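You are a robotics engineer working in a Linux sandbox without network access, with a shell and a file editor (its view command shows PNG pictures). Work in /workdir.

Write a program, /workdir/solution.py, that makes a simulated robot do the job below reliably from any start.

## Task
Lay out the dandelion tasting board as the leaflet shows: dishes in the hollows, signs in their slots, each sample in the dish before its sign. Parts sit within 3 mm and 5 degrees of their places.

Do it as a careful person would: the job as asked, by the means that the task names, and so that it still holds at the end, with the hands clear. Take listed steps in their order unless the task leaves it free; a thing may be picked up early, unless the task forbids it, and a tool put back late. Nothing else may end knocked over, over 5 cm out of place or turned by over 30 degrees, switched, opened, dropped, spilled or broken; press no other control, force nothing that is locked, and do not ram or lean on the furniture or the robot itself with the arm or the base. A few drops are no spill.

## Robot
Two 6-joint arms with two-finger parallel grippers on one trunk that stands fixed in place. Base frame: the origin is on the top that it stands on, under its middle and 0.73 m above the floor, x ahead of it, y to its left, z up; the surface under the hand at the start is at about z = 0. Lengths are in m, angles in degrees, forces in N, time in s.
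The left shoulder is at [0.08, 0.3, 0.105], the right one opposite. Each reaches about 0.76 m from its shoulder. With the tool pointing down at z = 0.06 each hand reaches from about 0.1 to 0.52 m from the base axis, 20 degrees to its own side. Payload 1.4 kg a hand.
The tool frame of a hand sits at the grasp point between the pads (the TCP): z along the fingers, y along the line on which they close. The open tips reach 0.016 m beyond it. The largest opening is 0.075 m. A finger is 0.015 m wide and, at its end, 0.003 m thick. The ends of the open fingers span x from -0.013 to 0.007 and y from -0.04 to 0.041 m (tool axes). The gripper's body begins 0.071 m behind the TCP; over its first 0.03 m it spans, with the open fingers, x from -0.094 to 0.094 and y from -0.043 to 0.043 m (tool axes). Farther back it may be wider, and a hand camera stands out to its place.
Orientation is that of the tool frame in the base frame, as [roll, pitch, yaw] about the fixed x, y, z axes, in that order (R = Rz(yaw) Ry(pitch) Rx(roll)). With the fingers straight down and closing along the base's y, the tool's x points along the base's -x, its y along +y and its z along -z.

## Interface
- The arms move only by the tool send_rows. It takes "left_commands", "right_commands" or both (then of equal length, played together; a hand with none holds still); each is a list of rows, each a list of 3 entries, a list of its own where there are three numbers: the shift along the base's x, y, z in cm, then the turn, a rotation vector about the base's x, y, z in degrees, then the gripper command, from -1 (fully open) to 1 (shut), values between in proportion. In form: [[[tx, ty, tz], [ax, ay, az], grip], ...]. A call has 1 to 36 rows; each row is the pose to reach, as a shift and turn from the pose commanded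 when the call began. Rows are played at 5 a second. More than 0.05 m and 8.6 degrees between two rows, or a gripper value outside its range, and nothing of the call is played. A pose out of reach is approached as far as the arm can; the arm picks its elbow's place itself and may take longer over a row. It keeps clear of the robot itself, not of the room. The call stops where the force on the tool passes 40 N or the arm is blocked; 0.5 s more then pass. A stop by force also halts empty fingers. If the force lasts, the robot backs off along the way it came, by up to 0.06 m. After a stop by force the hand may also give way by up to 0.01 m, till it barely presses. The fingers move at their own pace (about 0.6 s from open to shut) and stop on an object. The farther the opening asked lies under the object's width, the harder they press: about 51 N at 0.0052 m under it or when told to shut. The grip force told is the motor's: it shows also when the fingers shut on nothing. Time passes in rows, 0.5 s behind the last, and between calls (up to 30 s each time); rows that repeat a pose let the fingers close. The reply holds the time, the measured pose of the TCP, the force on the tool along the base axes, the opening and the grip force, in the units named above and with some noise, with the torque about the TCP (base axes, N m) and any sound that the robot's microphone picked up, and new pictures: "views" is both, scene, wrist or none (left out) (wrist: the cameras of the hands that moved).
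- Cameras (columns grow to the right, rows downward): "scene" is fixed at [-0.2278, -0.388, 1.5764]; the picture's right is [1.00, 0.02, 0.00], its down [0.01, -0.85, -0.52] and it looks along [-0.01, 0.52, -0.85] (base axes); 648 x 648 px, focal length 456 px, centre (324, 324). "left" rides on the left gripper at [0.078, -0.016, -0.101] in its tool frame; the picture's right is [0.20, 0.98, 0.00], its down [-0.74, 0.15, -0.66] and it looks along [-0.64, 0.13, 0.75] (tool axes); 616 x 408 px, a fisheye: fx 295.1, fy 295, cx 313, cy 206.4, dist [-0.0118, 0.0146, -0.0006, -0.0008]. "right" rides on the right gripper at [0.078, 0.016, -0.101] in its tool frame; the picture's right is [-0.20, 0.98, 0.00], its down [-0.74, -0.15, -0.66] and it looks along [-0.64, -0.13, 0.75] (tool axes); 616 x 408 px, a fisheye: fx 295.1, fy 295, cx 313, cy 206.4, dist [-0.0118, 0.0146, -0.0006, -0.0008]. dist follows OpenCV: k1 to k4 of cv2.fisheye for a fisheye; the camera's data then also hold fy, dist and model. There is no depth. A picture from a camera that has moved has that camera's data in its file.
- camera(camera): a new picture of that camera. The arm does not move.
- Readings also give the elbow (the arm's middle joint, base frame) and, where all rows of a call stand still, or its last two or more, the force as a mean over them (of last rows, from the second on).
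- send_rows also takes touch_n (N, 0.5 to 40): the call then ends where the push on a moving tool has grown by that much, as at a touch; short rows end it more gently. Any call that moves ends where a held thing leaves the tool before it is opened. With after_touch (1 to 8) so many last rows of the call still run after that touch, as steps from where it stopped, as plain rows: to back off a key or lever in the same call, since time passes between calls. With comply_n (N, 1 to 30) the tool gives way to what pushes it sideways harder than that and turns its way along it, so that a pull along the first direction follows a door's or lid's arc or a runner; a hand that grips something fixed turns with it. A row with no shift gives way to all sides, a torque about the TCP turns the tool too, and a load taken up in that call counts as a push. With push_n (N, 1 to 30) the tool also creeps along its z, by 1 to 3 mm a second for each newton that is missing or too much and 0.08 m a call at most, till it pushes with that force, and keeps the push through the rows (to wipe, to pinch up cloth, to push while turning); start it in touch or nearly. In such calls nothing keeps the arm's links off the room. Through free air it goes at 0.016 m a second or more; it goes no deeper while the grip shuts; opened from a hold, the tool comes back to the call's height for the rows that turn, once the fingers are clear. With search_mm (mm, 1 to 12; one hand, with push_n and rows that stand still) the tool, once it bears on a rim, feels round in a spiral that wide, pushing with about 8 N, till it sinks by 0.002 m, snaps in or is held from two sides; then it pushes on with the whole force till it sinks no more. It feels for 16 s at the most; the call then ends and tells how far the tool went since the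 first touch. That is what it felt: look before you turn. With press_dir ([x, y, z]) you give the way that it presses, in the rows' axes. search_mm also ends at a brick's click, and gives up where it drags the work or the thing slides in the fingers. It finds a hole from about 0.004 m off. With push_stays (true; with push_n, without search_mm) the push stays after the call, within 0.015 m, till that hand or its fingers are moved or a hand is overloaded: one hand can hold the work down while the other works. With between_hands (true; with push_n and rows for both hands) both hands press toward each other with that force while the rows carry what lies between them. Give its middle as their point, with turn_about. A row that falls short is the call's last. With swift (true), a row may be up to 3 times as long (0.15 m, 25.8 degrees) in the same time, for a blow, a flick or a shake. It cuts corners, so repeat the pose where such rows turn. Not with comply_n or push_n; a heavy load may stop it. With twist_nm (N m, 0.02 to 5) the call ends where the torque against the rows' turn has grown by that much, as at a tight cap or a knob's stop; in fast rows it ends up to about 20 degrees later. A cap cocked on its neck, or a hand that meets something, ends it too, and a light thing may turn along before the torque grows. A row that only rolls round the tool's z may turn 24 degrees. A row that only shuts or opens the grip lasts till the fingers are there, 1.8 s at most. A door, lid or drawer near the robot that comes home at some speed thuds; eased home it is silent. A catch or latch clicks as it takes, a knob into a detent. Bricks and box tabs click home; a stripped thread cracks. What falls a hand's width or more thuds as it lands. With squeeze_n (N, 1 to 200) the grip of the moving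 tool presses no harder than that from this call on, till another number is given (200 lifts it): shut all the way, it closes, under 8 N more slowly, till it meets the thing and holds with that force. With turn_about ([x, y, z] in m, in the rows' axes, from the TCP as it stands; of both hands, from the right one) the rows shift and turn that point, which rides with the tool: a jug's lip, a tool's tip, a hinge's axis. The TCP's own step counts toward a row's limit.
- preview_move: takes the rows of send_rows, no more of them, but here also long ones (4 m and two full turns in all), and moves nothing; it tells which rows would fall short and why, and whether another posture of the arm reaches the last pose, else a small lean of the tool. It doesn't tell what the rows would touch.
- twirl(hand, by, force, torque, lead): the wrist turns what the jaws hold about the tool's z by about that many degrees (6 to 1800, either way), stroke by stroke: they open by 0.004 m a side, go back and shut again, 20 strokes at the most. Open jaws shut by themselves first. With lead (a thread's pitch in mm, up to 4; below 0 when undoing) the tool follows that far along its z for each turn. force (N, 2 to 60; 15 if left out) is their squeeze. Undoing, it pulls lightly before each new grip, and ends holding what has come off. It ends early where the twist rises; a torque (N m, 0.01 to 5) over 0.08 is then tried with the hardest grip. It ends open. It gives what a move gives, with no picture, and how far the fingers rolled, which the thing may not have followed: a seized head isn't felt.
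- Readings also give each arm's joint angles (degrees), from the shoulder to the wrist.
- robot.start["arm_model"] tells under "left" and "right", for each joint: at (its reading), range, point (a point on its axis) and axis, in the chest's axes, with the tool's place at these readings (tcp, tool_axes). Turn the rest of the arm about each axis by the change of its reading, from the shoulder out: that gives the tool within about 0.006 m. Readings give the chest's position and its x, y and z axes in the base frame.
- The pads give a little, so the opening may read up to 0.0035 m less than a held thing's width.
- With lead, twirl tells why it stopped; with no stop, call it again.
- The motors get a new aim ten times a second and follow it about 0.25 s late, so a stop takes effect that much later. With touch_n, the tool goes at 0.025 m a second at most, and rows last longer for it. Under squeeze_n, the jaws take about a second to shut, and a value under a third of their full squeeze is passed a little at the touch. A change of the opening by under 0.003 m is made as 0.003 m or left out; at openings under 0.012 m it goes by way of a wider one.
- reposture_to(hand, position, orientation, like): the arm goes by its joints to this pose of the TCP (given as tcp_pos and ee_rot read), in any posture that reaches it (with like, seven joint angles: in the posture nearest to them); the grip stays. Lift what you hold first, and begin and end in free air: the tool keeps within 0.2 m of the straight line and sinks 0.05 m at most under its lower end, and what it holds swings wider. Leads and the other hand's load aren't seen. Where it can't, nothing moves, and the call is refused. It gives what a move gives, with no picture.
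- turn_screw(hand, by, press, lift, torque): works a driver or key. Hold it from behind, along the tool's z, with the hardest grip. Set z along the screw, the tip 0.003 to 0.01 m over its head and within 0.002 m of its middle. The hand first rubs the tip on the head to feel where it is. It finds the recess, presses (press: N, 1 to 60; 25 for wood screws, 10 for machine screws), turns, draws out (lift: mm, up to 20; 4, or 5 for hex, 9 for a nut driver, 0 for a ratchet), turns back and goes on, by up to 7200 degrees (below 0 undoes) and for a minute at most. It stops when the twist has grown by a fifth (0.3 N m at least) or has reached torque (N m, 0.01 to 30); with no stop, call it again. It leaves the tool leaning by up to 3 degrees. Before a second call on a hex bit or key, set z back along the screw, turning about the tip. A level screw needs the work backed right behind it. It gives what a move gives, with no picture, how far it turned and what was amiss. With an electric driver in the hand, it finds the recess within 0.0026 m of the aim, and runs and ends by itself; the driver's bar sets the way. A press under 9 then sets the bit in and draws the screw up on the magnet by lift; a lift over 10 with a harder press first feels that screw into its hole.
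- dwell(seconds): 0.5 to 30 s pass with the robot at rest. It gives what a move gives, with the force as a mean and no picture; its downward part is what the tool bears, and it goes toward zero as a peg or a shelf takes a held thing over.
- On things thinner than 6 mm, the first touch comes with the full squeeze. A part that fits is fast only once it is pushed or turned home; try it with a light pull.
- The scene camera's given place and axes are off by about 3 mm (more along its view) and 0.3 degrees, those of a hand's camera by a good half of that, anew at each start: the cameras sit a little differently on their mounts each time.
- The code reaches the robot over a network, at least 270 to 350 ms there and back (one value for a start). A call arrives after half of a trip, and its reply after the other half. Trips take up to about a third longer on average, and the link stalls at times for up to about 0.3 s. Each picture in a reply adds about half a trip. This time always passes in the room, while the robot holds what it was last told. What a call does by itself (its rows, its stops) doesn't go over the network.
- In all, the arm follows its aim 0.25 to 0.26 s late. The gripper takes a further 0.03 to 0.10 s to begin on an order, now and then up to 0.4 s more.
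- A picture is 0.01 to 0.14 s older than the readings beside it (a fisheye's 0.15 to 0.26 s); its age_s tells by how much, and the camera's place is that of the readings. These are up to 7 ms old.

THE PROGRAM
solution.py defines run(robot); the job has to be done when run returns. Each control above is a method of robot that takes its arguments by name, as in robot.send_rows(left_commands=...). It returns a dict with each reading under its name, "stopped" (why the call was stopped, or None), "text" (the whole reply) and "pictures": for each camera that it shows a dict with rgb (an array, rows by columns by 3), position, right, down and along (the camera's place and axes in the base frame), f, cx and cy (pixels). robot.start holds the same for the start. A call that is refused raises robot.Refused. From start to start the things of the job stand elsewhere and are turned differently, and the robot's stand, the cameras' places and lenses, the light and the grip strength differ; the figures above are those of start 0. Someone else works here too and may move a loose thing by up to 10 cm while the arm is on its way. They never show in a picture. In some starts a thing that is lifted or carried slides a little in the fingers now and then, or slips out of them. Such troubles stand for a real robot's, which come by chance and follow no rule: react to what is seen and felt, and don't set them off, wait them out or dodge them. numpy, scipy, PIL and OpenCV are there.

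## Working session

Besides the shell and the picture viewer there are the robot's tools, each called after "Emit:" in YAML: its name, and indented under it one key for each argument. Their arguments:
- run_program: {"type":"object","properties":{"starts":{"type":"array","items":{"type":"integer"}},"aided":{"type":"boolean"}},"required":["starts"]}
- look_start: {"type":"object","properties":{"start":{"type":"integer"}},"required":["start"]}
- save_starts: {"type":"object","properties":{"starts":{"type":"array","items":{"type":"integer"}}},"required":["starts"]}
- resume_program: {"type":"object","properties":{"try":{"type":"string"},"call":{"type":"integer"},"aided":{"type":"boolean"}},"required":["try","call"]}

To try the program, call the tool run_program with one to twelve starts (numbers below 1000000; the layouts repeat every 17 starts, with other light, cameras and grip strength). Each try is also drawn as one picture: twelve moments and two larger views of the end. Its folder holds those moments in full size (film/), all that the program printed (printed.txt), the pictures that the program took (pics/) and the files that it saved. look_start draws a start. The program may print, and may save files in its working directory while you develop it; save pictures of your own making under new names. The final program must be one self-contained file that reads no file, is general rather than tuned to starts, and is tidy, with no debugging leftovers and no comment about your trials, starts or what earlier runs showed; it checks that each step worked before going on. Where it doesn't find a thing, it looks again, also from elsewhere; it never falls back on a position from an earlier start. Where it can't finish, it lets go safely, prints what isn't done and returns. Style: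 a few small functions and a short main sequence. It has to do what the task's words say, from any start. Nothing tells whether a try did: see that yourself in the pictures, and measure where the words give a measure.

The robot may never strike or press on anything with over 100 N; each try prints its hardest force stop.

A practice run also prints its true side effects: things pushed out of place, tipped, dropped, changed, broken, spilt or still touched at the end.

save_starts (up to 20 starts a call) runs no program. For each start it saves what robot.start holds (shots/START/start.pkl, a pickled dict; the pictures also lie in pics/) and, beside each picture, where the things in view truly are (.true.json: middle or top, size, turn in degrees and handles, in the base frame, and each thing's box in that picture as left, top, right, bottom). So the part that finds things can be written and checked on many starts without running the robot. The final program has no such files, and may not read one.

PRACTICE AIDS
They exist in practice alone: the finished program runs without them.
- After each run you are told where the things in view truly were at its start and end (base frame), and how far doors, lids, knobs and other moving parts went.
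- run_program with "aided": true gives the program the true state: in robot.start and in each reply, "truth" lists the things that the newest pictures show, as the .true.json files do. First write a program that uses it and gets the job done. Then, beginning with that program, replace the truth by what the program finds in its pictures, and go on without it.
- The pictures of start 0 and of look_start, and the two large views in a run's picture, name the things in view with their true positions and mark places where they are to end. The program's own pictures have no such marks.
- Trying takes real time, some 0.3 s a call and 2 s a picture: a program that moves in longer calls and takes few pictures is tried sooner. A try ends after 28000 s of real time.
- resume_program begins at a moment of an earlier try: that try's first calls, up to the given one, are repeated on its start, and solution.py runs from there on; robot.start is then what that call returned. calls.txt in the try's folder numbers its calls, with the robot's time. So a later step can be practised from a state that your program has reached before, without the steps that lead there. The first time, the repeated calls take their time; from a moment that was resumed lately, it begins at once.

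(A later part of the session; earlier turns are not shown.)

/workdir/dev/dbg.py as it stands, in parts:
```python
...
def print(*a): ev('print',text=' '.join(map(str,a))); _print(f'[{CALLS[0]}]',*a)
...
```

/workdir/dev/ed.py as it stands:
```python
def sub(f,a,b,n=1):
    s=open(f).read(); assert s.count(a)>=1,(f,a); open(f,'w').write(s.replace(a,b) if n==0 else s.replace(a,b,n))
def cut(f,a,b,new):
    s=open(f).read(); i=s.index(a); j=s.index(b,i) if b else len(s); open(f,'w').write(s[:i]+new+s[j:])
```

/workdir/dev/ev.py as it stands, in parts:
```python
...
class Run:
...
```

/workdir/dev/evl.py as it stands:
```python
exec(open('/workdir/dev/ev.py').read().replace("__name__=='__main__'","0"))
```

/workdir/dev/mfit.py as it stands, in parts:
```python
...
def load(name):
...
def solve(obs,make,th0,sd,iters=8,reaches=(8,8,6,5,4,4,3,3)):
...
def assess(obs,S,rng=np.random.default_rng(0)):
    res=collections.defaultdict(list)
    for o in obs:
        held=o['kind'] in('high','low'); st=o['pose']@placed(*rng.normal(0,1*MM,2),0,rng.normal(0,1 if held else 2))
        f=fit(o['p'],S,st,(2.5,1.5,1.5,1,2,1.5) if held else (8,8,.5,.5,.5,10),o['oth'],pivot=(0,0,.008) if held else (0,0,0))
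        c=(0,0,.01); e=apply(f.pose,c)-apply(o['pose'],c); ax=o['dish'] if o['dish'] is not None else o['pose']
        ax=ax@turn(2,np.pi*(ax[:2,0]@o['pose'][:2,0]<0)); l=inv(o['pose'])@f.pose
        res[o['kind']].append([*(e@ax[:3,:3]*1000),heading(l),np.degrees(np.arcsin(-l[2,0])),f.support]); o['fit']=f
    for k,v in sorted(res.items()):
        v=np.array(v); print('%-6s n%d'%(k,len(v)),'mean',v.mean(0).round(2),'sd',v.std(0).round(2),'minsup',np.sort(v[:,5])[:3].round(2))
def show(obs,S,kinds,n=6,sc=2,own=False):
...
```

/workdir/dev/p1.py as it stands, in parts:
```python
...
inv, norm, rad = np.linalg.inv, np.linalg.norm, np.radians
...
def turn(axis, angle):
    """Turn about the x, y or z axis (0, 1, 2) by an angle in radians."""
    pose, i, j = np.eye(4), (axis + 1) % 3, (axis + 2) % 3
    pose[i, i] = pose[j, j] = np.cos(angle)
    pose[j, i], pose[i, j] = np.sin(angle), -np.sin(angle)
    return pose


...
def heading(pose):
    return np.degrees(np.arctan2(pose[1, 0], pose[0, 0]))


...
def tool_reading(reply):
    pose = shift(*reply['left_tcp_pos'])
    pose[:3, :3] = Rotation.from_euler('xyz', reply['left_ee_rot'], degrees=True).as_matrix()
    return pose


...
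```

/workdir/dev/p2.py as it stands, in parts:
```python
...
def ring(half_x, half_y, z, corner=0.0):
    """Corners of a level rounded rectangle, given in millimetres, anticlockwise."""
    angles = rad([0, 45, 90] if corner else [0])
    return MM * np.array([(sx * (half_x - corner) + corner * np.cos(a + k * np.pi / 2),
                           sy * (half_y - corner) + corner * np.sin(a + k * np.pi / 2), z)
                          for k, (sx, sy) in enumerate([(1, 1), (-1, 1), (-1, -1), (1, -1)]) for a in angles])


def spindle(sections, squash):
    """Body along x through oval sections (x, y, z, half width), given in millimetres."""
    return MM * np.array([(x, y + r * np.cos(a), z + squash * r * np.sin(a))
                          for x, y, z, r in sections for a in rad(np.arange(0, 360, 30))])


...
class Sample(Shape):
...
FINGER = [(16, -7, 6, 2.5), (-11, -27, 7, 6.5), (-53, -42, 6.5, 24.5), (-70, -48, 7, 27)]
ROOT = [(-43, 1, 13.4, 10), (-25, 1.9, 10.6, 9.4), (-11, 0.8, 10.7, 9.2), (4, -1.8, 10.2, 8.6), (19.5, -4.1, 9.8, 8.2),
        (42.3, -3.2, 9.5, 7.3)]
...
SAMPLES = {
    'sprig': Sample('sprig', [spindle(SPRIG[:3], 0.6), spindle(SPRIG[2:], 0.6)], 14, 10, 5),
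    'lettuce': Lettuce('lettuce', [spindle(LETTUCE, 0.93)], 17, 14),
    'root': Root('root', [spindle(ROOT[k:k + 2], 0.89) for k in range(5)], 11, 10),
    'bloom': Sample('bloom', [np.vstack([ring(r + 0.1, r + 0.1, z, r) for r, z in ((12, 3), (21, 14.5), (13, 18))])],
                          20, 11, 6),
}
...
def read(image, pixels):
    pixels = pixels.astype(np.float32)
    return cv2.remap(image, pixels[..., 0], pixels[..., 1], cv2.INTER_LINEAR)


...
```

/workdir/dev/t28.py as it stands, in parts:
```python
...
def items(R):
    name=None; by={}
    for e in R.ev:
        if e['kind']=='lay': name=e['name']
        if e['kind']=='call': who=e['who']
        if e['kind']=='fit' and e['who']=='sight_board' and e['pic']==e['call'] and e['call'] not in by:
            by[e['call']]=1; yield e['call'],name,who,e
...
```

View /workdir/dev/m.png

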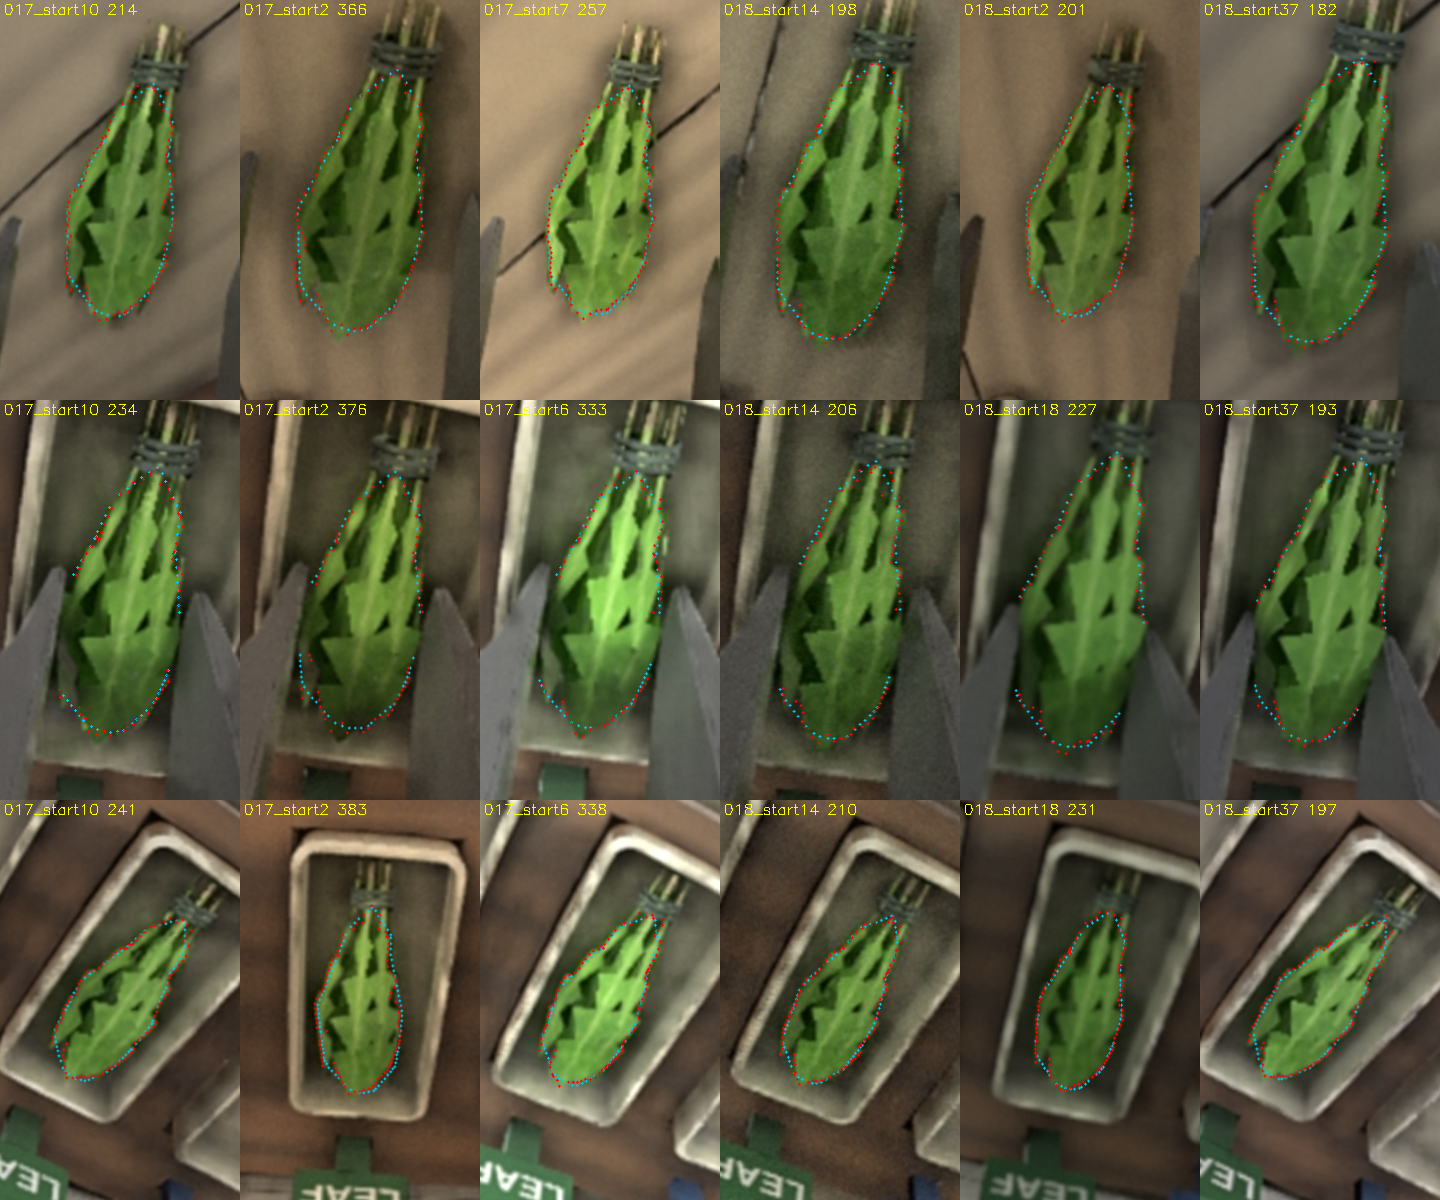

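```bash
cd /workdir/dev; cat > m4.py <<'EOF'
exec(open('/workdir/dev/mfit.py').read())
obs=load('bloom'); print(len(obs))
for o in obs:
    if o['dish'] is not None: print(o['kind'][0],'%.0f'%heading(inv(o['dish'])@o['pose']),end='; ')
print()
assess(obs,SAMPLES['bloom'])
def make(t,rg=6):
    return Sample('bloom',[np.vstack([ring(r+.1,r+.1,z,r) for r,z in t.reshape(-1,2)])],20,11,rg)
th=solve(obs,make,[12,3,21,14.5,13,18],[2]*6); print(th.round(1).tolist())
S=make(th); print((S.high*1000).round(1),(S.low*1000).round(1)); assess(obs,S); show(obs,S,('near','low','check'),sc=2)
EOF
python3 m4.py
```

```text
139
h 47; l 47; c 47; h 80; l 80; c 78; h 36; l 36; c 35; h 54; l 54; c 54; h 15; l 16; c 16; h 30; l 30; c 30; h 20; l 20; c 20; h 69; l 69; c 69; h -156; l -156; c -157; h 19; l 19; c 20; h 23; l 23; c 24; h -125; l -125; c -125; h -148; l -148; c -149; h -128; l -128; c -125; h 3; l 3; c 3; h 22; l 23; c 23; h 16; l 16; c 18; h -117; l -117; c -117; h -176; l -176; c -176; 
check  n19 mean [-0.62 -0.49 -0.   -1.8   0.    0.99] sd [1.09 0.67 0.01 2.68 0.01 0.01] minsup [0.95 0.97 0.97]
far    n21 mean [ 0.78 -0.57 -0.01 -1.58  0.01  0.99] sd [2.86 2.75 0.01 2.06 0.01 0.01] minsup [0.97 0.98 0.98]
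grip   n19 mean [ 1.25 -0.78 -0.    0.33  0.01  0.88] sd [1.71 1.71 0.02 2.78 0.02 0.12] minsup [0.36 0.85 0.87]
high   n19 mean [ 0.19 -0.53 -0.46 -0.11  0.12  0.87] sd [0.76 0.6  0.4  0.87 0.21 0.08] minsup [0.61 0.72 0.82]
low    n19 mean [ 0.57 -0.6  -0.38 -0.16  0.    0.92] sd [0.58 0.68 0.25 1.09 0.13 0.07] minsup [0.73 0.76 0.83]
near   n42 mean [ 1.13  0.25 -0.02 -1.34  0.02  0.94] sd [2.53 2.77 0.02 1.99 0.01 0.03] minsup [0.89 0.89 0.89]
0 8 {'far': [0.94, 2.5], 'near': [0.84, 2.95], 'grip': [0.84, 2.78], 'high': [0.93, 2.49], 'low': [0.87, 2.61], 'check': [0.99, 1.9]}
7 6 {'far': [0.96, 1.59], 'near': [0.9, 1.84], 'grip': [0.86, 1.92], 'high': [0.9, 1.82], 'low': [0.88, 1.74], 'check': [0.98, 1.54]}
[12.0, 3.0, 21.0, 13.2, 13.0, 18.0]
[21.1 21.1 18. ] [-21.1 -21.1   3. ]
check  n19 mean [-0.39 -0.34  0.01 -0.56  0.    0.98] sd [0.59 0.6  0.01 1.68 0.01 0.01] minsup [0.97 0.97 0.97]
far    n21 mean [ 0.95  0.02 -0.   -2.48  0.01  1.  ] sd [2.75 2.69 0.01 2.28 0.01 0.01] minsup [0.97 0.98 0.98]
grip   n19 mean [ 1.37  0.29  0.01 -1.79  0.01  0.89] sd [1.45 1.72 0.02 2.92 0.01 0.12] minsup [0.38 0.82 0.86]
high   n19 mean [ 0.3  -0.12 -0.13 -0.38  0.02  0.91] sd [0.6  0.55 0.29 0.9  0.19 0.05] minsup [0.81 0.82 0.84]
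low    n19 mean [ 0.34  0.08 -0.1  -0.18 -0.06  0.88] sd [0.54 0.67 0.31 0.86 0.1  0.07] minsup [0.71 0.79 0.8 ]
near   n42 mean [ 1.36  1.19 -0.01 -1.68  0.01  0.94] sd [2.44 2.7  0.02 2.81 0.01 0.03] minsup [0.85 0.88 0.88]
```

View /workdir/dev/m.png

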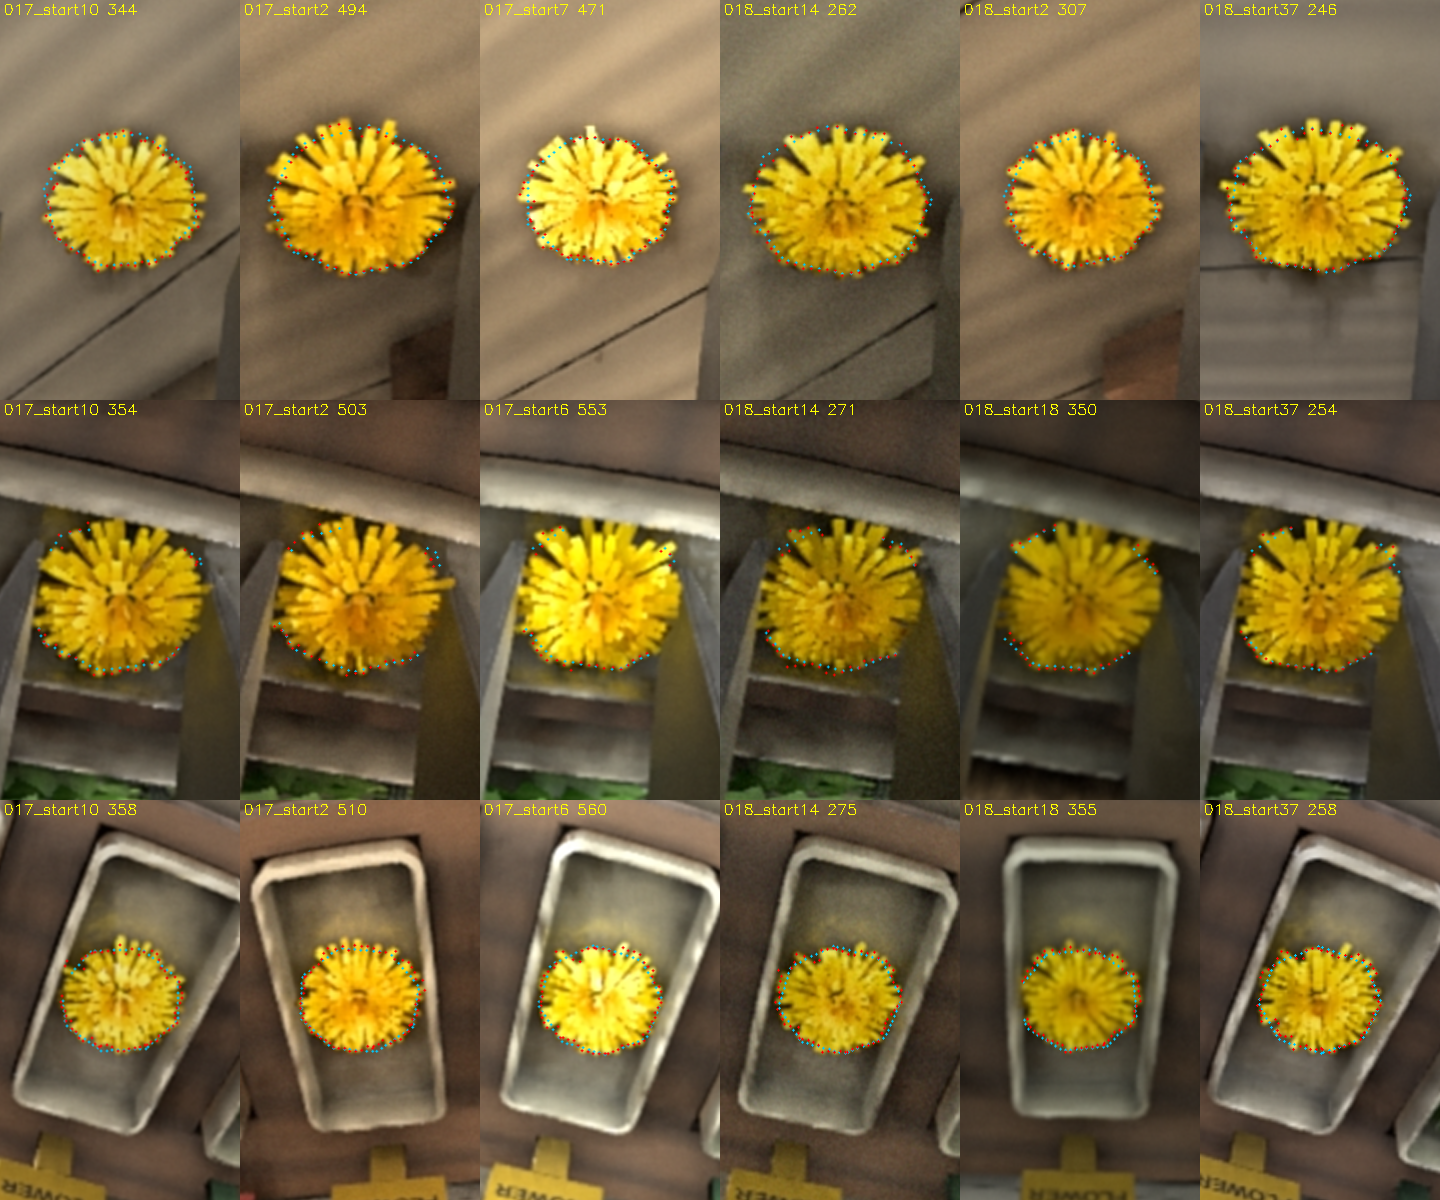

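```bash
cd /workdir/dev; python3 - <<'EOF'
from ed import *
s=open('p2.py').read()
a=s.index("ROOT = ["); b=s.index("HOLES = ")
s=s[:a]+'''# Sections of the long samples: x, y, z, half width.
ROOT = [(-44.9, 1, 11, 10.3), (-26.2, 2.7, 10.8, 9.1), (-12.5, 1.8, 10.6, 9.2), (3.4, -1.1, 9.7, 8.6),
        (20.4, -3.8, 8.5, 8.1), (42.5, -2.8, 9.6, 7.2)]
SPRIG = [(-29.2, -0.5, 8, 1), (-20, -0.7, 7.4, 7.3), (-10.8, -1.1, 8.3, 8.9), (8.8, -1, 9.1, 15.1),
         (20.2, 0.2, 10.1, 14.3), (33, 0.9, 7.5, 13.5), (42.5, 2.5, 10, 6)]
LETTUCE = [(-42.5, -0.3, 9, 7.4), (-27.1, -0.4, 11.4, 13.1), (-4.1, -0.6, 13.1, 16.4), (4.3, -0.6, 13.5, 17.6),
           (23, -0.2, 12.6, 15.4), (32.5, -0.4, 11.8, 12.4), (41.9, 0.3, 9.6, 5.4)]
BLOOM = [(3, 12), (13.2, 21), (18, 13)]  # z, radius
'''+s[b:]
s=s.replace("spindle(LETTUCE, 0.93)","spindle(LETTUCE, 0.85)").replace("ROOT[k:k + 2], 0.89)","ROOT[k:k + 2], 0.93)")
s=s.replace('''[np.vstack([ring(r + 0.1, r + 0.1, z, r) for r, z in ((12, 3), (21, 14.5), (13, 18))])],
                          20, 11, 6),''','''[np.vstack([ring(r + 0.1, r + 0.1, z, r) for z, r in BLOOM])], 20, 11, 6),''')
open('p2.py','w').write(s)
sub('mfit.py',"ax=ax@turn(2,np.pi*(ax[:2,0]@o['pose'][:2,0]<0))","ref=([q for n,q in o['others'] if n=='board' or 'sign' in n] or [o['pose']])[0] if o['dish'] is not None else o['pose']; ax=ax@turn(2,np.pi*(ax[:2,0]@ref[:2,0]<0))")
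EOF
cat > m5.py <<'EOF'
exec(open('/workdir/dev/mfit.py').read())
for name in SAMPLES:
    obs=[o for o in load(name) if o['kind'] in('check','high','low')]; print(name); assess(obs,SAMPLES[name]); del obs
EOF
python3 m5.py
```

```text
sprig
check  n19 mean [-0.58 -0.22  0.    0.06  0.    0.97] sd [0.67 0.46 0.02 0.48 0.02 0.03] minsup [0.89 0.89 0.93]
high   n19 mean [ 0.7   0.32 -0.04  0.25  0.25  0.89] sd [0.48 0.36 0.36 0.81 0.52 0.04] minsup [0.81 0.83 0.83]
low    n19 mean [ 0.37  0.2   0.17  0.17 -0.22  0.9 ] sd [0.57 0.35 0.33 0.47 0.48 0.03] minsup [0.8  0.86 0.87]
lettuce
check  n18 mean [-0.56 -0.41  0.21  0.39 -0.09  0.95] sd [0.57 0.49 0.14 0.27 0.06 0.04] minsup [0.86 0.88 0.89]
high   n17 mean [ 0.69  0.57 -0.91 -0.23 -0.1   0.94] sd [0.54 0.45 0.35 0.29 0.36 0.03] minsup [0.86 0.92 0.92]
low    n16 mean [ 0.54  0.32 -0.63 -0.25 -0.2   0.9 ] sd [0.44 0.32 0.64 0.41 0.57 0.11] minsup [0.51 0.79 0.82]
root
check  n19 mean [-0.26  0.04 -0.03  0.23  0.09  0.96] sd [0.52 0.53 0.05 0.42 0.05 0.02] minsup [0.91 0.93 0.93]
high   n19 mean [ 0.06  0.13 -0.39 -0.    0.09  0.87] sd [0.5  0.4  0.24 0.36 0.33 0.02] minsup [0.82 0.84 0.84]
low    n19 mean [ 0.2  -0.02  0.07  0.03  0.09  0.89] sd [0.42 0.47 0.32 0.42 0.4  0.03] minsup [0.82 0.84 0.86]
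bloom
check  n19 mean [-0.51 -0.14  0.01 -0.97  0.    0.99] sd [0.36 0.67 0.01 2.94 0.01 0.01] minsup [0.95 0.97 0.97]
high   n19 mean [ 0.33 -0.2  -0.17  0.21  0.03  0.91] sd [0.56 0.57 0.29 0.78 0.19 0.04] minsup [0.82 0.85 0.86]
low    n19 mean [ 0.04  0.27 -0.1  -0.22 -0.05  0.89] sd [0.6  0.64 0.38 1.21 0.11 0.07] minsup [0.72 0.76 0.81]
```

```bash
cd /workdir/dev; python3 t27.py 018 lettuce | cut -c1-150; cat t38.py | head -30
```

```text
lettuce
   13 241 w33.8 g8   at  -2.0   0.0 y-1 t0 z24 dish -0.0  0.0
   14 218 w34.3 g4   at  -0.9   0.3 y1 t0 z24 dish  0.1  0.3
   16 215 w34.7 g14 216-:32.0 REC 
   16 235 w32.8 g4   at  -4.2  -3.0 y2 t0 z24 dish -1.3 -0.8
   16 261 w31.9 g8  REC at  36.8  17.2 y0 t0 z42 dish -1.3 -0.8
   17 224 w34.2 g5  REC 
   17 247 w33.9 g5   at   2.6  -0.1 y1 t0 z24 dish  1.7  1.0
   18 239 w33.8 g8   at   0.3  -0.5 y0 t0 z24 dish  1.3 -0.5
   2 224 w34.2 g10 225-:33.0 REC 
   2 246 w33.6 g6  REC 
   2 269 w33.6 g6   at  -2.1  -0.3 y1 t0 z24 dish -1.1  0.7
   29 231 w33.7 g7   at   1.9  -0.3 y-1 t0 z24 dish  0.9 -0.3
   32 224 w33.6 g7   at  -0.0   0.0 y0 t0 z24 dish -0.0  1.0
   37 205 w33.8 g7   at   0.6   0.1 y0 t0 z24 dish  1.6  0.1
   6 205 w33.5 g3   at   1.5   0.0 y1 t0 z24 dish  0.4  0.9
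   8 258 w34.1 g5   at  -4.2   0.3 y2 t0 z24 dish -0.2  0.4
   8 279 w33.0 g7   at  -2.2  -0.6 y2 t0 z24 dish -0.2  0.4
   9 246 w33.5 g8   at  -2.4  -0.1 y1 t0 z24 dish  1.6  0.1
   9 268 w34.3 g4   at   1.6   0.1 y0 t0 z24 dish  1.6  0.1
exec(open('/workdir/dev/evl.py').read())
out={}
for n in sorted(glob.glob(f'/workdir/runs/{sys.argv[1]}*')):
    R=Run(os.path.basename(n)); name=None; prev=None
    for e in R.ev:
        if e['kind']=='lay': name=e['name']
        if e['kind']=='reach':
            if e['who']=='carry_to' and prev=='hover' and name not in SAMPLES:
                sh='dish' if 'dish' in name else name; t=R.truth(e['call'],sh,e['goal'])
                if t: out.setdefault(('dish' if sh=='dish' else 'sign','in' if t['foot_top_z'][1]*1000<(44 if sh=='dish' else 77) else 'OUT'),[]).append((round(e['miss'][2]*1000-2,1),round(t['foot_top_z'][1]*1000),t['tilt']))
            prev=e['who']
for k,v in out.items():
    print(k,len(v),'sorted miss',sorted(x[0] for x in v) if k[1]=='in' else sorted(v))
```

```bash
cd /workdir/dev; cat > t43.py <<'EOF'
exec(open('/workdir/dev/evl.py').read())
out=collections.defaultdict(list)
for n in sorted(glob.glob(f'/workdir/runs/{sys.argv[1]}*')):
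    R=Run(os.path.basename(n)); name=None; k=0
    for e in R.ev:
        if e['kind']=='lay': name=e['name']
        if e['kind']=='reach':
            k=k+1 if e['who']=='take_hold' else 0
            if e['who']=='take_hold' and k>1: out['dish' if 'dish' in name else 'sign' if 'sign' in name else name,min(k,3)].append((round(e['miss'][2]*1000,1),n[-2:],e['call']))
for k,v in sorted(out.items()):
    v.sort(); a=np.array([x[0] for x in v]); print(k,len(v),'mean %.1f sd %.1f'%(a.mean(),a.std()),v[:2],v[-4:])
EOF
python3 t43.py 018; python3 lg.py 018_start29 0 60 | head -70
```

```text
('bloom', 2) 13 mean 0.3 sd 0.6 [(np.float64(-0.4), 't6', 261), (np.float64(-0.2), '32', 267)] [(np.float64(0.7), '14', 262), (np.float64(1.1), 't8', 348), (np.float64(1.2), 't2', 308), (np.float64(1.5), '16', 320)]
('bloom', 3) 1 mean -1.4 sd 0.0 [(np.float64(-1.4), '16', 321)] [(np.float64(-1.4), '16', 321)]
('dish', 2) 55 mean -0.0 sd 1.6 [(np.float64(-5.3), 't8', 97), (np.float64(-2.7), 't6', 63)] [(np.float64(2.6), '17', 63), (np.float64(3.8), '29', 83), (np.float64(4.0), '17', 83), (np.float64(5.1), '18', 87)]
('dish', 3) 23 mean -0.6 sd 1.9 [(np.float64(-4.2), '18', 96), (np.float64(-3.3), 't8', 98)] [(np.float64(0.8), 't2', 104), (np.float64(1.7), '14', 94), (np.float64(2.8), '18', 97), (np.float64(4.2), '18', 95)]
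('lettuce', 2) 20 mean 0.2 sd 0.8 [(np.float64(-0.9), '37', 204), (np.float64(-0.3), 't2', 223)] [(np.float64(0.5), 't9', 245), (np.float64(0.6), 't2', 268), (np.float64(0.9), '14', 217), (np.float64(3.4), '16', 397)]
('lettuce', 3) 2 mean -0.1 sd 0.5 [(np.float64(-0.6), '16', 288), (np.float64(0.4), '16', 275)] [(np.float64(-0.6), '16', 288), (np.float64(0.4), '16', 275)]
('root', 2) 16 mean -0.3 sd 0.7 [(np.float64(-2.7), '18', 322), (np.float64(-1.1), 't6', 241)] [(np.float64(0.1), 't8', 329), (np.float64(0.2), '32', 246), (np.float64(0.3), '13', 260), (np.float64(0.5), '37', 225)]
('root', 3) 4 mean -0.0 sd 0.5 [(np.float64(-0.4), '16', 298), (np.float64(-0.4), '18', 323)] [(np.float64(-0.4), '16', 298), (np.float64(-0.4), '18', 323), (np.float64(-0.2), '16', 297), (np.float64(0.9), '16', 296)]
('sign', 2) 48 mean 0.7 sd 3.2 [(np.float64(-4.5), '17', 146), (np.float64(-3.0), '32', 160)] [(np.float64(3.1), '29', 188), (np.float64(4.4), '29', 147), (np.float64(5.4), '29', 117), (np.float64(18.8), 't8', 181)]
('sign', 3) 27 mean 0.3 sd 1.5 [(np.float64(-1.3), '29', 148), (np.float64(-1.3), '32', 162)] [(np.float64(1.4), 't8', 115), (np.float64(2.3), '29', 169), (np.float64(2.6), 't8', 159), (np.float64(5.7), '29', 125)]
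('sprig', 2) 16 mean 0.4 sd 1.0 [(np.float64(-0.6), '17', 186), (np.float64(-0.5), '29', 208)] [(np.float64(0.8), 't8', 237), (np.float64(1.2), '18', 219), (np.float64(1.4), '16', 191), (np.float64(3.5), 't8', 218)]
('sprig', 3) 5 mean 0.4 sd 0.7 [(np.float64(-0.5), '29', 209), (np.float64(-0.2), 't9', 204)] [(np.float64(-0.2), 't9', 204), (np.float64(0.7), 't9', 203), (np.float64(0.9), 't8', 219), (np.float64(1.2), 't8', 220)]
1 <module>/survey op74.9
2 <module>/survey op74.9
3 <module>/survey op74.9
4 <module>/survey op74.9
5 <module>/survey op74.9
6 <module>/survey op74.9
7 <module>/survey op74.9
8 <module>/survey op74.9
9 <module>/survey op74.9
10 <module>/survey op74.9
11 <module>/survey op74.9
12 <module>/survey op74.9
13 survey/calibrate op74.9
14 survey/calibrate op74.9
15 survey/calibrate op74.9
16 survey/calibrate op74.9
17 survey/calibrate op74.9 LAY dish for the root
18 find/go op74.9
19 find/go op74.9 <1.00 e[-1 14 2] y0 t0/1>
20 allows/grip op71.9
21 plan/allows
22 plan/allows
23 take_hold/go op71.9 <0.99 e[ 0 14 3] y0 t0/1>
24 move/take_hold op71.9 miss[-0.4 0.4 0.2] z62 <1.00 e[ 0 14 3] y0 t0/1>
25 move/take_hold op71.9 miss[ 0.4 -0.1 0.1] z30 <0.97 e[ 0 15 2] y0 t0/1>
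26 take_hold/grip op51.5 g21
27 take_hold/look op51.5 g22
28 carry_to/rise op51.5 g21
29 carry_to/rise op51.5 g22
30 carry_to/go op51.5 g22 <0.84 e[ 3 14 1] y0 t1/1>
31 move/carry_to op51.5 g22 miss[-0.7 -0.3 -1.4] z63 <1.00 e[ 2 13 1] y0 t1/1>
32 sinks/hover op51.5 g21 miss[-0.3 -0.1 -0.3] z57 <0.99 e[ 3 14 1] y1 t1/0>
33 <genexpr>/sinks op51.5 g21 miss[-0.1 -0.4 4.3] z45
34 let_go/grip op57.8
35 let_go/rise op57.8
36 let_go/rise op57.8
37 find/go op74.6 <1.00 e[ 2 14 0] y1 t0/1> LAY dish for the bloom
38 find/go op74.6 <1.00 e[-2 15 1] y0 t0/0>
39 allows/grip op71.6
40 plan/allows
41 plan/allows
42 take_hold/go op71.6 <1.00 e[-2 15 2] y1 t0/1>
43 move/take_hold op71.6 miss[-0.4 0.4 1. ] z61 <1.00 e[-2 16 3] y1 t0/1>
44 move/take_hold op71.6 miss[ 0.5 -0.3 -0.2] z30 <0.98 e[-1 16 2] y1 t0/1>
45 take_hold/grip op51.5 g22
46 take_hold/look op51.5 g22
47 carry_to/rise op51.5 g22
48 carry_to/rise op51.5 g22
49 carry_to/go op51.5 g22 <0.83 e[ 2 14 1] y0 t1/0>
50 move/carry_to op51.5 g22 miss[ 0.4 -0.1 -0.8] z64 <1.00 e[ 2 14 2] y0 t1/0>
51 sinks/hover op51.5 g22 miss[-0.8 -0.5 -0.4] z57 <1.00 e[ 2 14 1] y1 t1/0>
52 sinks/hover op51.5 g22 miss[-0.2 -0.3 -0.6] z57 <1.00 e[ 2 14 1] y1 t1/0>
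53 <genexpr>/sinks op51.5 g22 miss[0.3 0.4 4.4] z45
54 let_go/grip op57.8
55 let_go/rise op57.8
56 let_go/rise op57.8
57 find/go op74.6 <1.00 e[ 1 14 2] y1 t0/1> LAY dish for the sprig
58 find/go op74.6 <1.00 e[-1 16 1] y-0 t0/1>
59 allows/grip op74.6
60 plan/allows
```

```bash
cd /workdir/dev; python3 lg.py 018_start8 176 192; python3 lg.py 018_start29 110 130; cat > t44.py <<'EOF'
exec(open('/workdir/dev/evl.py').read())
for n in sorted(glob.glob(f'/workdir/runs/{sys.argv[1]}*')):
    R=Run(os.path.basename(n)); C=[e for e in R.ev if e['kind']=='call' and 'left_tcp_pos' in e['reply']]; d=[]
    for a,b in zip(C,C[1:]):
        if 'swing' in a['who'] and 'grip' in b['who'] and 'allows' in b['who']: d.append(round(norm(np.subtract(a['reply']['left_tcp_pos'],b['reply']['left_tcp_pos']))*1000,1))
    print(n[-7:],*d)
EOF
python3 t44.py 018; python3 t44.py 017
```

```text
176 allows/grip op54.3
177 plan/allows
178 plan/allows
179 take_hold/go op54.3 <0.99 e[9 1 0] y2 t0/2>
180 move/take_hold op54.3 miss[ 1.6 0.3 -0.1] z98 <0.99 e[ 7 -1 1] y1 t0/2>
181 move/take_hold op54.3 miss[ 5.2 -5.2 18.8] z68 <0.92 e[ 7 -1 0] y-3 t10/7> PRINT Trying again: the fingers do not get down beside the sprig s
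182 let_go/rise op54.3
183 let_go/rise op54.3
184 find/go op75.0 <0.92 e[ 6 0 -2] y6 t0/4>
185 allows/grip op54.1
186 plan/allows
187 plan/allows
188 take_hold/go op54.1 <0.98 e[ 9 2 -1] y3 t0/2>
189 move/take_hold op54.1 miss[-0.8 0.7 -1.1] z98 <1.00 e[7 0 0] y2 t0/2>
190 move/take_hold op54.1 miss[-0.2 0.1 -1.2] z67 <0.97 e[ 8 -1 0] y2 t0/2>
191 take_hold/grip op45.3 g42
192 take_hold/look op45.3 g42

110 let_go/rise op51.2 LAY lettuce sign
111 find/go op74.9 <1.00 e[ 6 13 -1] y3 t0/1>
112 allows/grip op54.1
113 plan/allows
114 plan/allows
115 take_hold/go op54.1 <0.99 e[ 9 14 2] y1 t0/2>
116 move/take_hold op54.1 miss[ 0.2 1.6 -4.2] z100 <0.98 e[ 7 15 1] y1 t0/2>
117 move/take_hold op54.1 miss[ 0.5 -2.7 5.4] z67 <0.94 e[ 7 15 1] y3 t0/1> PRINT Trying again: the fingers do not get down beside the lettuce
118 let_go/rise op54.1
119 let_go/rise op54.1
120 find/go op74.9 <0.97 e[ 5 13 0] y4 t0/2>
121 allows/grip op54.1
122 plan/allows
123 plan/allows
124 take_hold/go op54.1 <1.00 e[ 8 15 1] y1 t0/2>
125 move/take_hold op54.1 miss[ 0.3 -0.8 5.7] z99 <1.00 e[ 7 15 1] y1 t0/2>
126 move/take_hold op54.1 miss[ 0.2 -0.4 -0. ] z67 <0.91 e[ 7 15 1] y2 t0/1>
127 take_hold/grip op45.2 g41
128 take_hold/look op45.2 g41
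129 carry_to/rise op45.2 g41
130 carry_to/rise op45.2 g41

start13 0.2 0.2 0.6 0.7 0.1 1.6 1.5 0.8 0.8 0.4 0.4 0.1 0.4 0.4
start14 1.0 0.7 0.6 0.4 0.0 1.1 1.1 1.7 0.5 0.1 0.7 1.0 0.7
start16 0.5 0.0 0.7 0.2 1.3 0.9 1.8 1.0 0.5 0.6 1.4 0.4 0.3 3.0 0.9 1.6 1.1 1.6 4.0 2.4
start17 1.1 0.1 0.1 0.1 0.1 1.7 1.0 1.3 1.3 0.4 0.6 0.7 1.1 0.4
start18 0.6 0.1 0.8 0.2 0.2 0.4 1.2 0.9 1.4 1.1 0.5 1.5 0.5 0.3 1.0 0.9 1.1
_start2 1.1 0.1 0.9 0.2 3.1 1.0 1.7 1.0 0.3 0.7 0.6 1.1 0.2 0.6
start29 0.9 0.2 0.1 0.8 0.8 2.5 3.2 0.8 0.9 1.6 0.4 0.3 0.5 0.7
start32 0.5 0.1 0.0 0.4 0.2 2.4 2.5 2.1 1.8 0.2 1.3 0.5 1.2
start37 0.8 1.4 0.4 0.4 1.4 0.9 0.7 1.2 1.3 0.5 0.2 0.6
_start6 0.3 0.7 1.0 0.6 1.0 2.5 2.3 1.0 0.5 0.6 0.2 0.7 0.4
_start8 0.2 0.1 0.8 0.1 2.5 1.6 1.3 0.9 1.4 0.6 0.6 0.9 0.3 1.0 0.7 0.9
_start9 0.1 0.1 1.6 1.7 1.4 1.4 1.2 2.3 1.8 0.5 1.1 0.4 1.5 0.6
start10 0.1 0.1 0.0 0.0 0.1 0.2 0.3 1.4 1.8 0.2 1.7 0.2 0.9 1.4 0.1 0.6 0.3 0.3 0.5 1.1 0.3 0.1 0.1 0.4
start11 0.3 0.1 0.1 1.0 0.4 0.4 0.8 1.2 0.0 1.3 0.9 1.1 1.7 0.5 0.8 0.6 1.1 0.2 0.4 0.4 0.1
start13 0.3 0.3 0.6 0.8
start14 0.4 1.5 0.3 0.7 1.3 0.9 0.4 0.1 0.2
start16 0.1 0.4 0.5 0.5 0.5 0.7 0.2 0.1 0.5 0.5 0.4 0.5 1.0 2.6 0.9 3.0 1.6 1.3 0.5 0.9 0.3 1.5 0.5 0.6 1.0 0.8 1.1 1.8 0.8 0.3 0.2 0.2 0.1
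_start2 0.4 0.1 0.1 1.9 0.2 0.6 0.3 0.1 0.7 1.2 0.2 0.2 1.0 0.3 1.5 0.5 1.2 1.6 0.7 1.2 1.4 1.5 2.1 0.8 1.1 0.5 1.2 0.3 1.0 1.0
_start4 0.2 0.2 0.1 0.1 0.1 0.1 0.1 0.1 0.1 0.0 0.2 1.3 1.2 0.9 0.3 1.2 0.2 0.1 0.5 2.5 1.1 0.5 0.1 0.2 0.2 0.6 0.0 0.3
_start5 1.1 0.6 0.1 0.1 1.2 0.3 0.1 1.0 1.5 2.0 2.2 0.4 0.4 0.3 0.3 1.1 0.6 1.0 0.2 0.1 0.4 0.3 0.3
_start6 0.3 0.5 0.7 1.0 1.3 1.9 0.6 0.9 0.4 0.6 0.5 0.3 1.5 2.5 1.7 0.8 1.3 0.2 0.3 0.8 1.9 1.3 0.7 0.5 0.7 1.8 1.2 1.1 2.9 0.4
_start7 0.6 0.0 0.1 0.0 1.3 1.1 0.2 0.4 1.2 1.3 0.5 0.8 0.5 0.4 1.2 2.1 0.6 0.1 0.9 1.0 0.6 0.5 0.7 0.0 0.1 1.2 1.0 0.0
_start8 0.3 0.1 0.1 0.1 0.1 0.8 0.1 1.8 0.1 0.1 0.0 0.1 0.1 0.0 2.5 1.2 2.0 0.6 1.5 0.6 0.1 0.6 0.3 0.4 1.3 2.6 1.0 2.5 4.4 3.3 0.4 2.4 2.5 2.1 2.7 1.5 2.1 1.7 3.5 0.4 4.0 4.2
_start9 0.1 0.2 0.1 1.1 1.7 0.8 1.3 0.8 0.2 0.4 1.0 0.5 0.7 0.7 1.0 0.8 1.6 0.0 0.7 1.5 1.0 0.5 0.8 0.5 0.8 0.7
```

```bash
cd /workdir/dev; cat t40.py; python3 t40.py 017; python3 t40.py 018
```

```text
exec(open('/workdir/dev/t27.py').read().replace("__name__=='__main__'","0"))
def inhand(R,k):
    sh='dish' if 'dish' in k['name'] else k['name']; out=[]
    for c in R.pics:
        if k['c0']<c<k['c1']:
            tool=R.a.pose_at(R.pics[c]['q']); t=R.truth(c,sh,tool)
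            if t: out.append((c,apply(inv(tool),t['centre'])*1000,t['tilt'],np.degrees(np.arccos(-tool[2,2])),R.pics[c]['opening']*1000,tool[2,3]*1000))
    return out
if __name__=='__main__':
  for n in sorted(sum((glob.glob(f'/workdir/runs/{r}*') for r in sys.argv[1:]),[])):
    R=Run(os.path.basename(n)); N=0
    for k in carries(R):
        H=inhand(R,k); N+=1
        for a,b in zip(H,H[1:]):
            d=b[1]-a[1]; dt=abs(abs(b[2]-a[2])-abs(b[3]-a[3]))
            if norm(d)>4.0 and b[5]>50 or dt>5 and b[5]>50: print(n[-10:],N,k['name'],a[0],b[0],'d',d.round(1),'tilt',a[2],b[2],'tool %.0f %.0f'%(a[3],b[3]),'op %.1f %.1f'%(a[4],b[4]),'z %.0f %.0f'%(a[5],b[5]))
        for c,o,s,w in k['ops']:
            if s: print(n[-10:],N,k['name'],'STOP',c,w,'op%.1f'%o,s[:70])
17_start10 14 lettuce 249 252 d [-5.3 -2.4 -0.7] tilt 0 1 tool 0 0 op 34.3 34.3 z 29 104
17_start16 19 sprig 368 371 d [ 3.7  4.  41.7] tilt 0 0 tool 1 2 op 19.8 0.0 z 59 101
17_start16 20 sprig 384 387 d [ 2.7  5.4 41.4] tilt 1 0 tool 1 1 op 27.0 0.0 z 59 100
17_start16 23 sprig STOP 434 ['rise'] op16.7 stopped in row 5 (left hand): the held thing left the tool; the comman
17_start16 28 bloom 550 554 d [-2.5 -3.6  0.2] tilt 1 1 tool 0 0 op 36.7 36.7 z 22 95
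017_start2 8 dish for the lettuce STOP 166 ['go'] op25.8 stopped in row 19 (left hand): the held thing left the tool; the comma
017_start4 18 lettuce 366 369 d [-4.5 -4.2 -0.1] tilt 0 0 tool 0 0 op 34.3 34.3 z 29 104
017_start4 19 lettuce 383 386 d [ 8.2 -3.  46.6] tilt 2 0 tool 2 0 op 36.7 0.0 z 61 107
017_start4 23 bloom 457 461 d [-5.5 -2.3 -0.2] tilt 1 1 tool 0 0 op 36.4 36.4 z 22 97
017_start5 12 lettuce 242 245 d [ 3.2 -2.5 -0.6] tilt 0 0 tool 0 0 op 34.0 34.0 z 29 103
017_start6 5 dish for the root STOP 120 ['rise'] op27.9 stopped in row 3 (left hand): the held thing left the tool; the comman
017_start6 11 dish for the lettuce STOP 222 ['rise'] op34.4 stopped in row 1 (left hand): the held thing left the tool; the comman
017_start6 18 lettuce 351 352 d [0.4 0.8 5.5] tilt 1 10 tool 2 10 op 32.9 28.8 z 76 74
017_start6 18 lettuce 352 355 d [ 3.   2.7 -0.1] tilt 10 19 tool 10 1 op 28.8 28.8 z 74 89
017_start6 19 lettuce 368 371 d [ 3.9 -2.8  0.2] tilt 0 4 tool 0 0 op 30.1 29.5 z 29 103
017_start6 23 root STOP 483 ['rise'] op0.0 stopped in row 5 (left hand): the held thing left the tool; the comman
017_start6 27 root 532 535 d [ 6.  -3.7 43.7] tilt 1 0 tool 4 4 op 15.2 0.0 z 59 102
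017_start7 16 lettuce STOP 340 ['rise'] op5.8 stopped in row 4 (left hand): the held thing left the tool; the comman
017_start8 9 dish for the lettuce 225 228 d [-3.6  1.9  0.2] tilt 0 0 tool 0 1 op 51.5 51.5 z 48 89
017_start8 10 dish for the lettuce 265 268 d [-3.   2.4  1.3] tilt 0 1 tool 0 2 op 51.5 51.5 z 48 88
017_start8 11 dish for the lettuce 314 317 d [-3.4  1.6  1.8] tilt 1 1 tool 0 1 op 51.5 51.5 z 52 86
017_start9 10 sprig STOP 203 ['carry_to'] op17.9 stopped in row 8 (left hand): the held thing left the tool; the comman
017_start9 11 sprig 214 218 d [-4.5 -1.7 -0.2] tilt 170 170 tool 0 0 op 29.1 29.1 z 23 98
017_start9 12 sprig 241 245 d [-4.3 -0.9 -1.5] tilt 170 174 tool 0 0 op 29.6 29.4 z 23 98
017_start9 12 sprig 245 249 d [ 4.5 -0.   0.6] tilt 174 174 tool 0 0 op 29.4 29.4 z 98 83
017_start9 13 sprig 265 266 d [ 3.  -0.  -0.2] tilt 170 164 tool 0 26 op 29.4 29.4 z 98 71
017_start9 14 sprig STOP 283 ['rise'] op0.0 stopped in row 5 (left hand): the held thing left the tool; the comman
017_start9 26 bloom STOP 503 ['go'] op10.1 stopped in row 22 (left hand): the held thing left the tool; the comma
18_start13 1 dish for the root 27 30 d [-5.   2.7 -0.8] tilt 0 0 tool 1 0 op 51.7 51.7 z 27 94
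18_start13 2 dish for the bloom 46 49 d [-0.5  4.1 -0.6] tilt 0 1 tool 1 0 op 51.7 51.7 z 29 97
18_start13 7 lettuce sign 142 145 d [ 3.6 -1.2 -2. ] tilt 0 2 tool 17 20 op 45.0 45.0 z 69 144
18_start13 10 sprig 205 209 d [-5.7 -1.3  0.2] tilt 0 1 tool 0 0 op 27.5 27.5 z 23 74
18_start13 12 lettuce 242 245 d [ 4.1 -1.2 -1.6] tilt 1 1 tool 0 0 op 33.5 33.5 z 26 101
18_start14 10 lettuce 219 222 d [-2.8 -3.5  0.9] tilt 0 0 tool 0 0 op 34.0 34.0 z 26 101
18_start16 12 lettuce 265 268 d [ 3.6 -0.9 -5.4] tilt 0 4 tool 0 11 op 31.9 32.2 z 105 66
18_start16 14 bloom 323 327 d [-2.6 -3.5 -0.4] tilt 0 1 tool 0 0 op 35.8 35.8 z 22 94
18_start17 2 dish for the bloom 46 49 d [ 3.9 -1.9 -0.5] tilt 0 1 tool 1 0 op 51.6 51.6 z 29 95
18_start17 6 lettuce sign 127 130 d [-4.   0.1  0.3] tilt 1 2 tool 18 20 op 45.0 45.0 z 69 139
18_start17 11 lettuce 225 228 d [-2.4 -4.3 -0.2] tilt 0 0 tool 0 0 op 33.9 33.9 z 26 102
18_start17 12 lettuce 248 251 d [-3.1 -5.   0.1] tilt 0 0 tool 0 0 op 33.9 33.9 z 26 101
18_start17 13 root 269 272 d [ 3.6 -1.9 -0.7] tilt 1 0 tool 0 1 op 19.5 19.5 z 23 97
18_start18 12 root 282 283 d [0.7 0.3 0.7] tilt 1 12 tool 0 1 op 19.2 19.2 z 69 55
018_start2 1 dish for the root 27 30 d [-2.3  2.3  4.3] tilt 0 2 tool 1 1 op 51.6 51.6 z 28 97
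018_start2 5 dish for the lettuce 106 107 d [  6.9 -47.5  -2.6] tilt 0 0 tool 23 22 op 45.0 45.0 z 69 70
18_start29 1 dish for the root 27 30 d [-6.3 -2.1 -1.6] tilt 0 1 tool 1 0 op 51.5 51.5 z 30 96
18_start29 5 dish for the lettuce 104 105 d [ 30.3 -68.3 -35.3] tilt 0 0 tool 49 49 op 45.2 45.2 z 66 65
18_start29 6 lettuce sign 128 131 d [-4.2 -0.9  2.3] tilt 0 0 tool 36 36 op 45.2 45.2 z 66 136
18_start29 8 bloom sign 171 174 d [-3.1  1.   2.5] tilt 0 0 tool 48 48 op 45.2 45.2 z 69 139
18_start29 10 sprig 211 214 d [ 14.8 -13.9  -0.3] tilt 0 0 tool 0 0 op 30.0 30.0 z 24 97
18_start29 11 lettuce 232 235 d [-6.1 -6.8 -0.3] tilt 0 0 tool 0 0 op 33.7 33.7 z 26 100
18_start29 12 root 252 255 d [ 2.  12.6  0.5] tilt 0 0 tool 0 0 op 19.5 19.5 z 22 72
18_start29 13 root 269 272 d [-8.6 -7.7 -0.2] tilt 0 0 tool 0 0 op 19.1 19.1 z 22 96
18_start29 14 bloom 291 294 d [-4.8  8.3 -0.2] tilt 0 0 tool 0 0 op 37.3 37.3 z 22 96
018_start6 10 lettuce 206 209 d [-1.7 -4.2 -1.5] tilt 0 0 tool 0 0 op 33.5 33.5 z 26 99
018_start8 2 dish for the bloom 44 47 d [ 4.5  3.5 -0.1] tilt 0 1 tool 1 1 op 51.7 51.7 z 28 95
018_start8 5 dish for the lettuce 101 102 d [ 13.6 -90.5  -8.9] tilt 0 0 tool 24 24 op 45.1 45.1 z 68 67
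018_start8 6 lettuce sign 118 121 d [-4.3  2.2  0.1] tilt 0 2 tool 24 25 op 45.1 45.1 z 67 140
018_start8 8 bloom sign 162 165 d [-3.1  2.8  0.6] tilt 0 1 tool 37 38 op 45.1 45.1 z 69 145
018_start8 9 sprig sign 192 195 d [-2.7  3.3  0.3] tilt 1 3 tool 30 32 op 45.3 45.3 z 66 141
018_start8 11 sprig 239 242 d [-4.3  3.8 -0.3] tilt 0 1 tool 0 0 op 29.7 29.7 z 23 98
018_start8 12 lettuce 259 262 d [-6.2  0.8 -1.6] tilt 1 1 tool 0 1 op 34.1 34.1 z 26 98
018_start8 14 root 314 317 d [-4.  -2.5  0.8] tilt 0 0 tool 0 0 op 19.6 19.6 z 22 71
018_start8 15 root 331 334 d [ 4.1 -4.7  0.2] tilt 0 1 tool 0 1 op 19.4 19.4 z 21 95
018_start9 2 dish for the bloom 46 50 d [-4.4 -0.4 -1.3] tilt 0 0 tool 0 0 op 51.5 51.5 z 30 95
018_start9 5 dish for the lettuce 108 109 d [ 40.2 -32.8 -19.1] tilt 0 0 tool 24 25 op 45.2 45.2 z 69 69
018_start9 11 sprig 224 227 d [-4.2 -0.2 -0.6] tilt 1 2 tool 0 0 op 29.6 29.6 z 23 99
```

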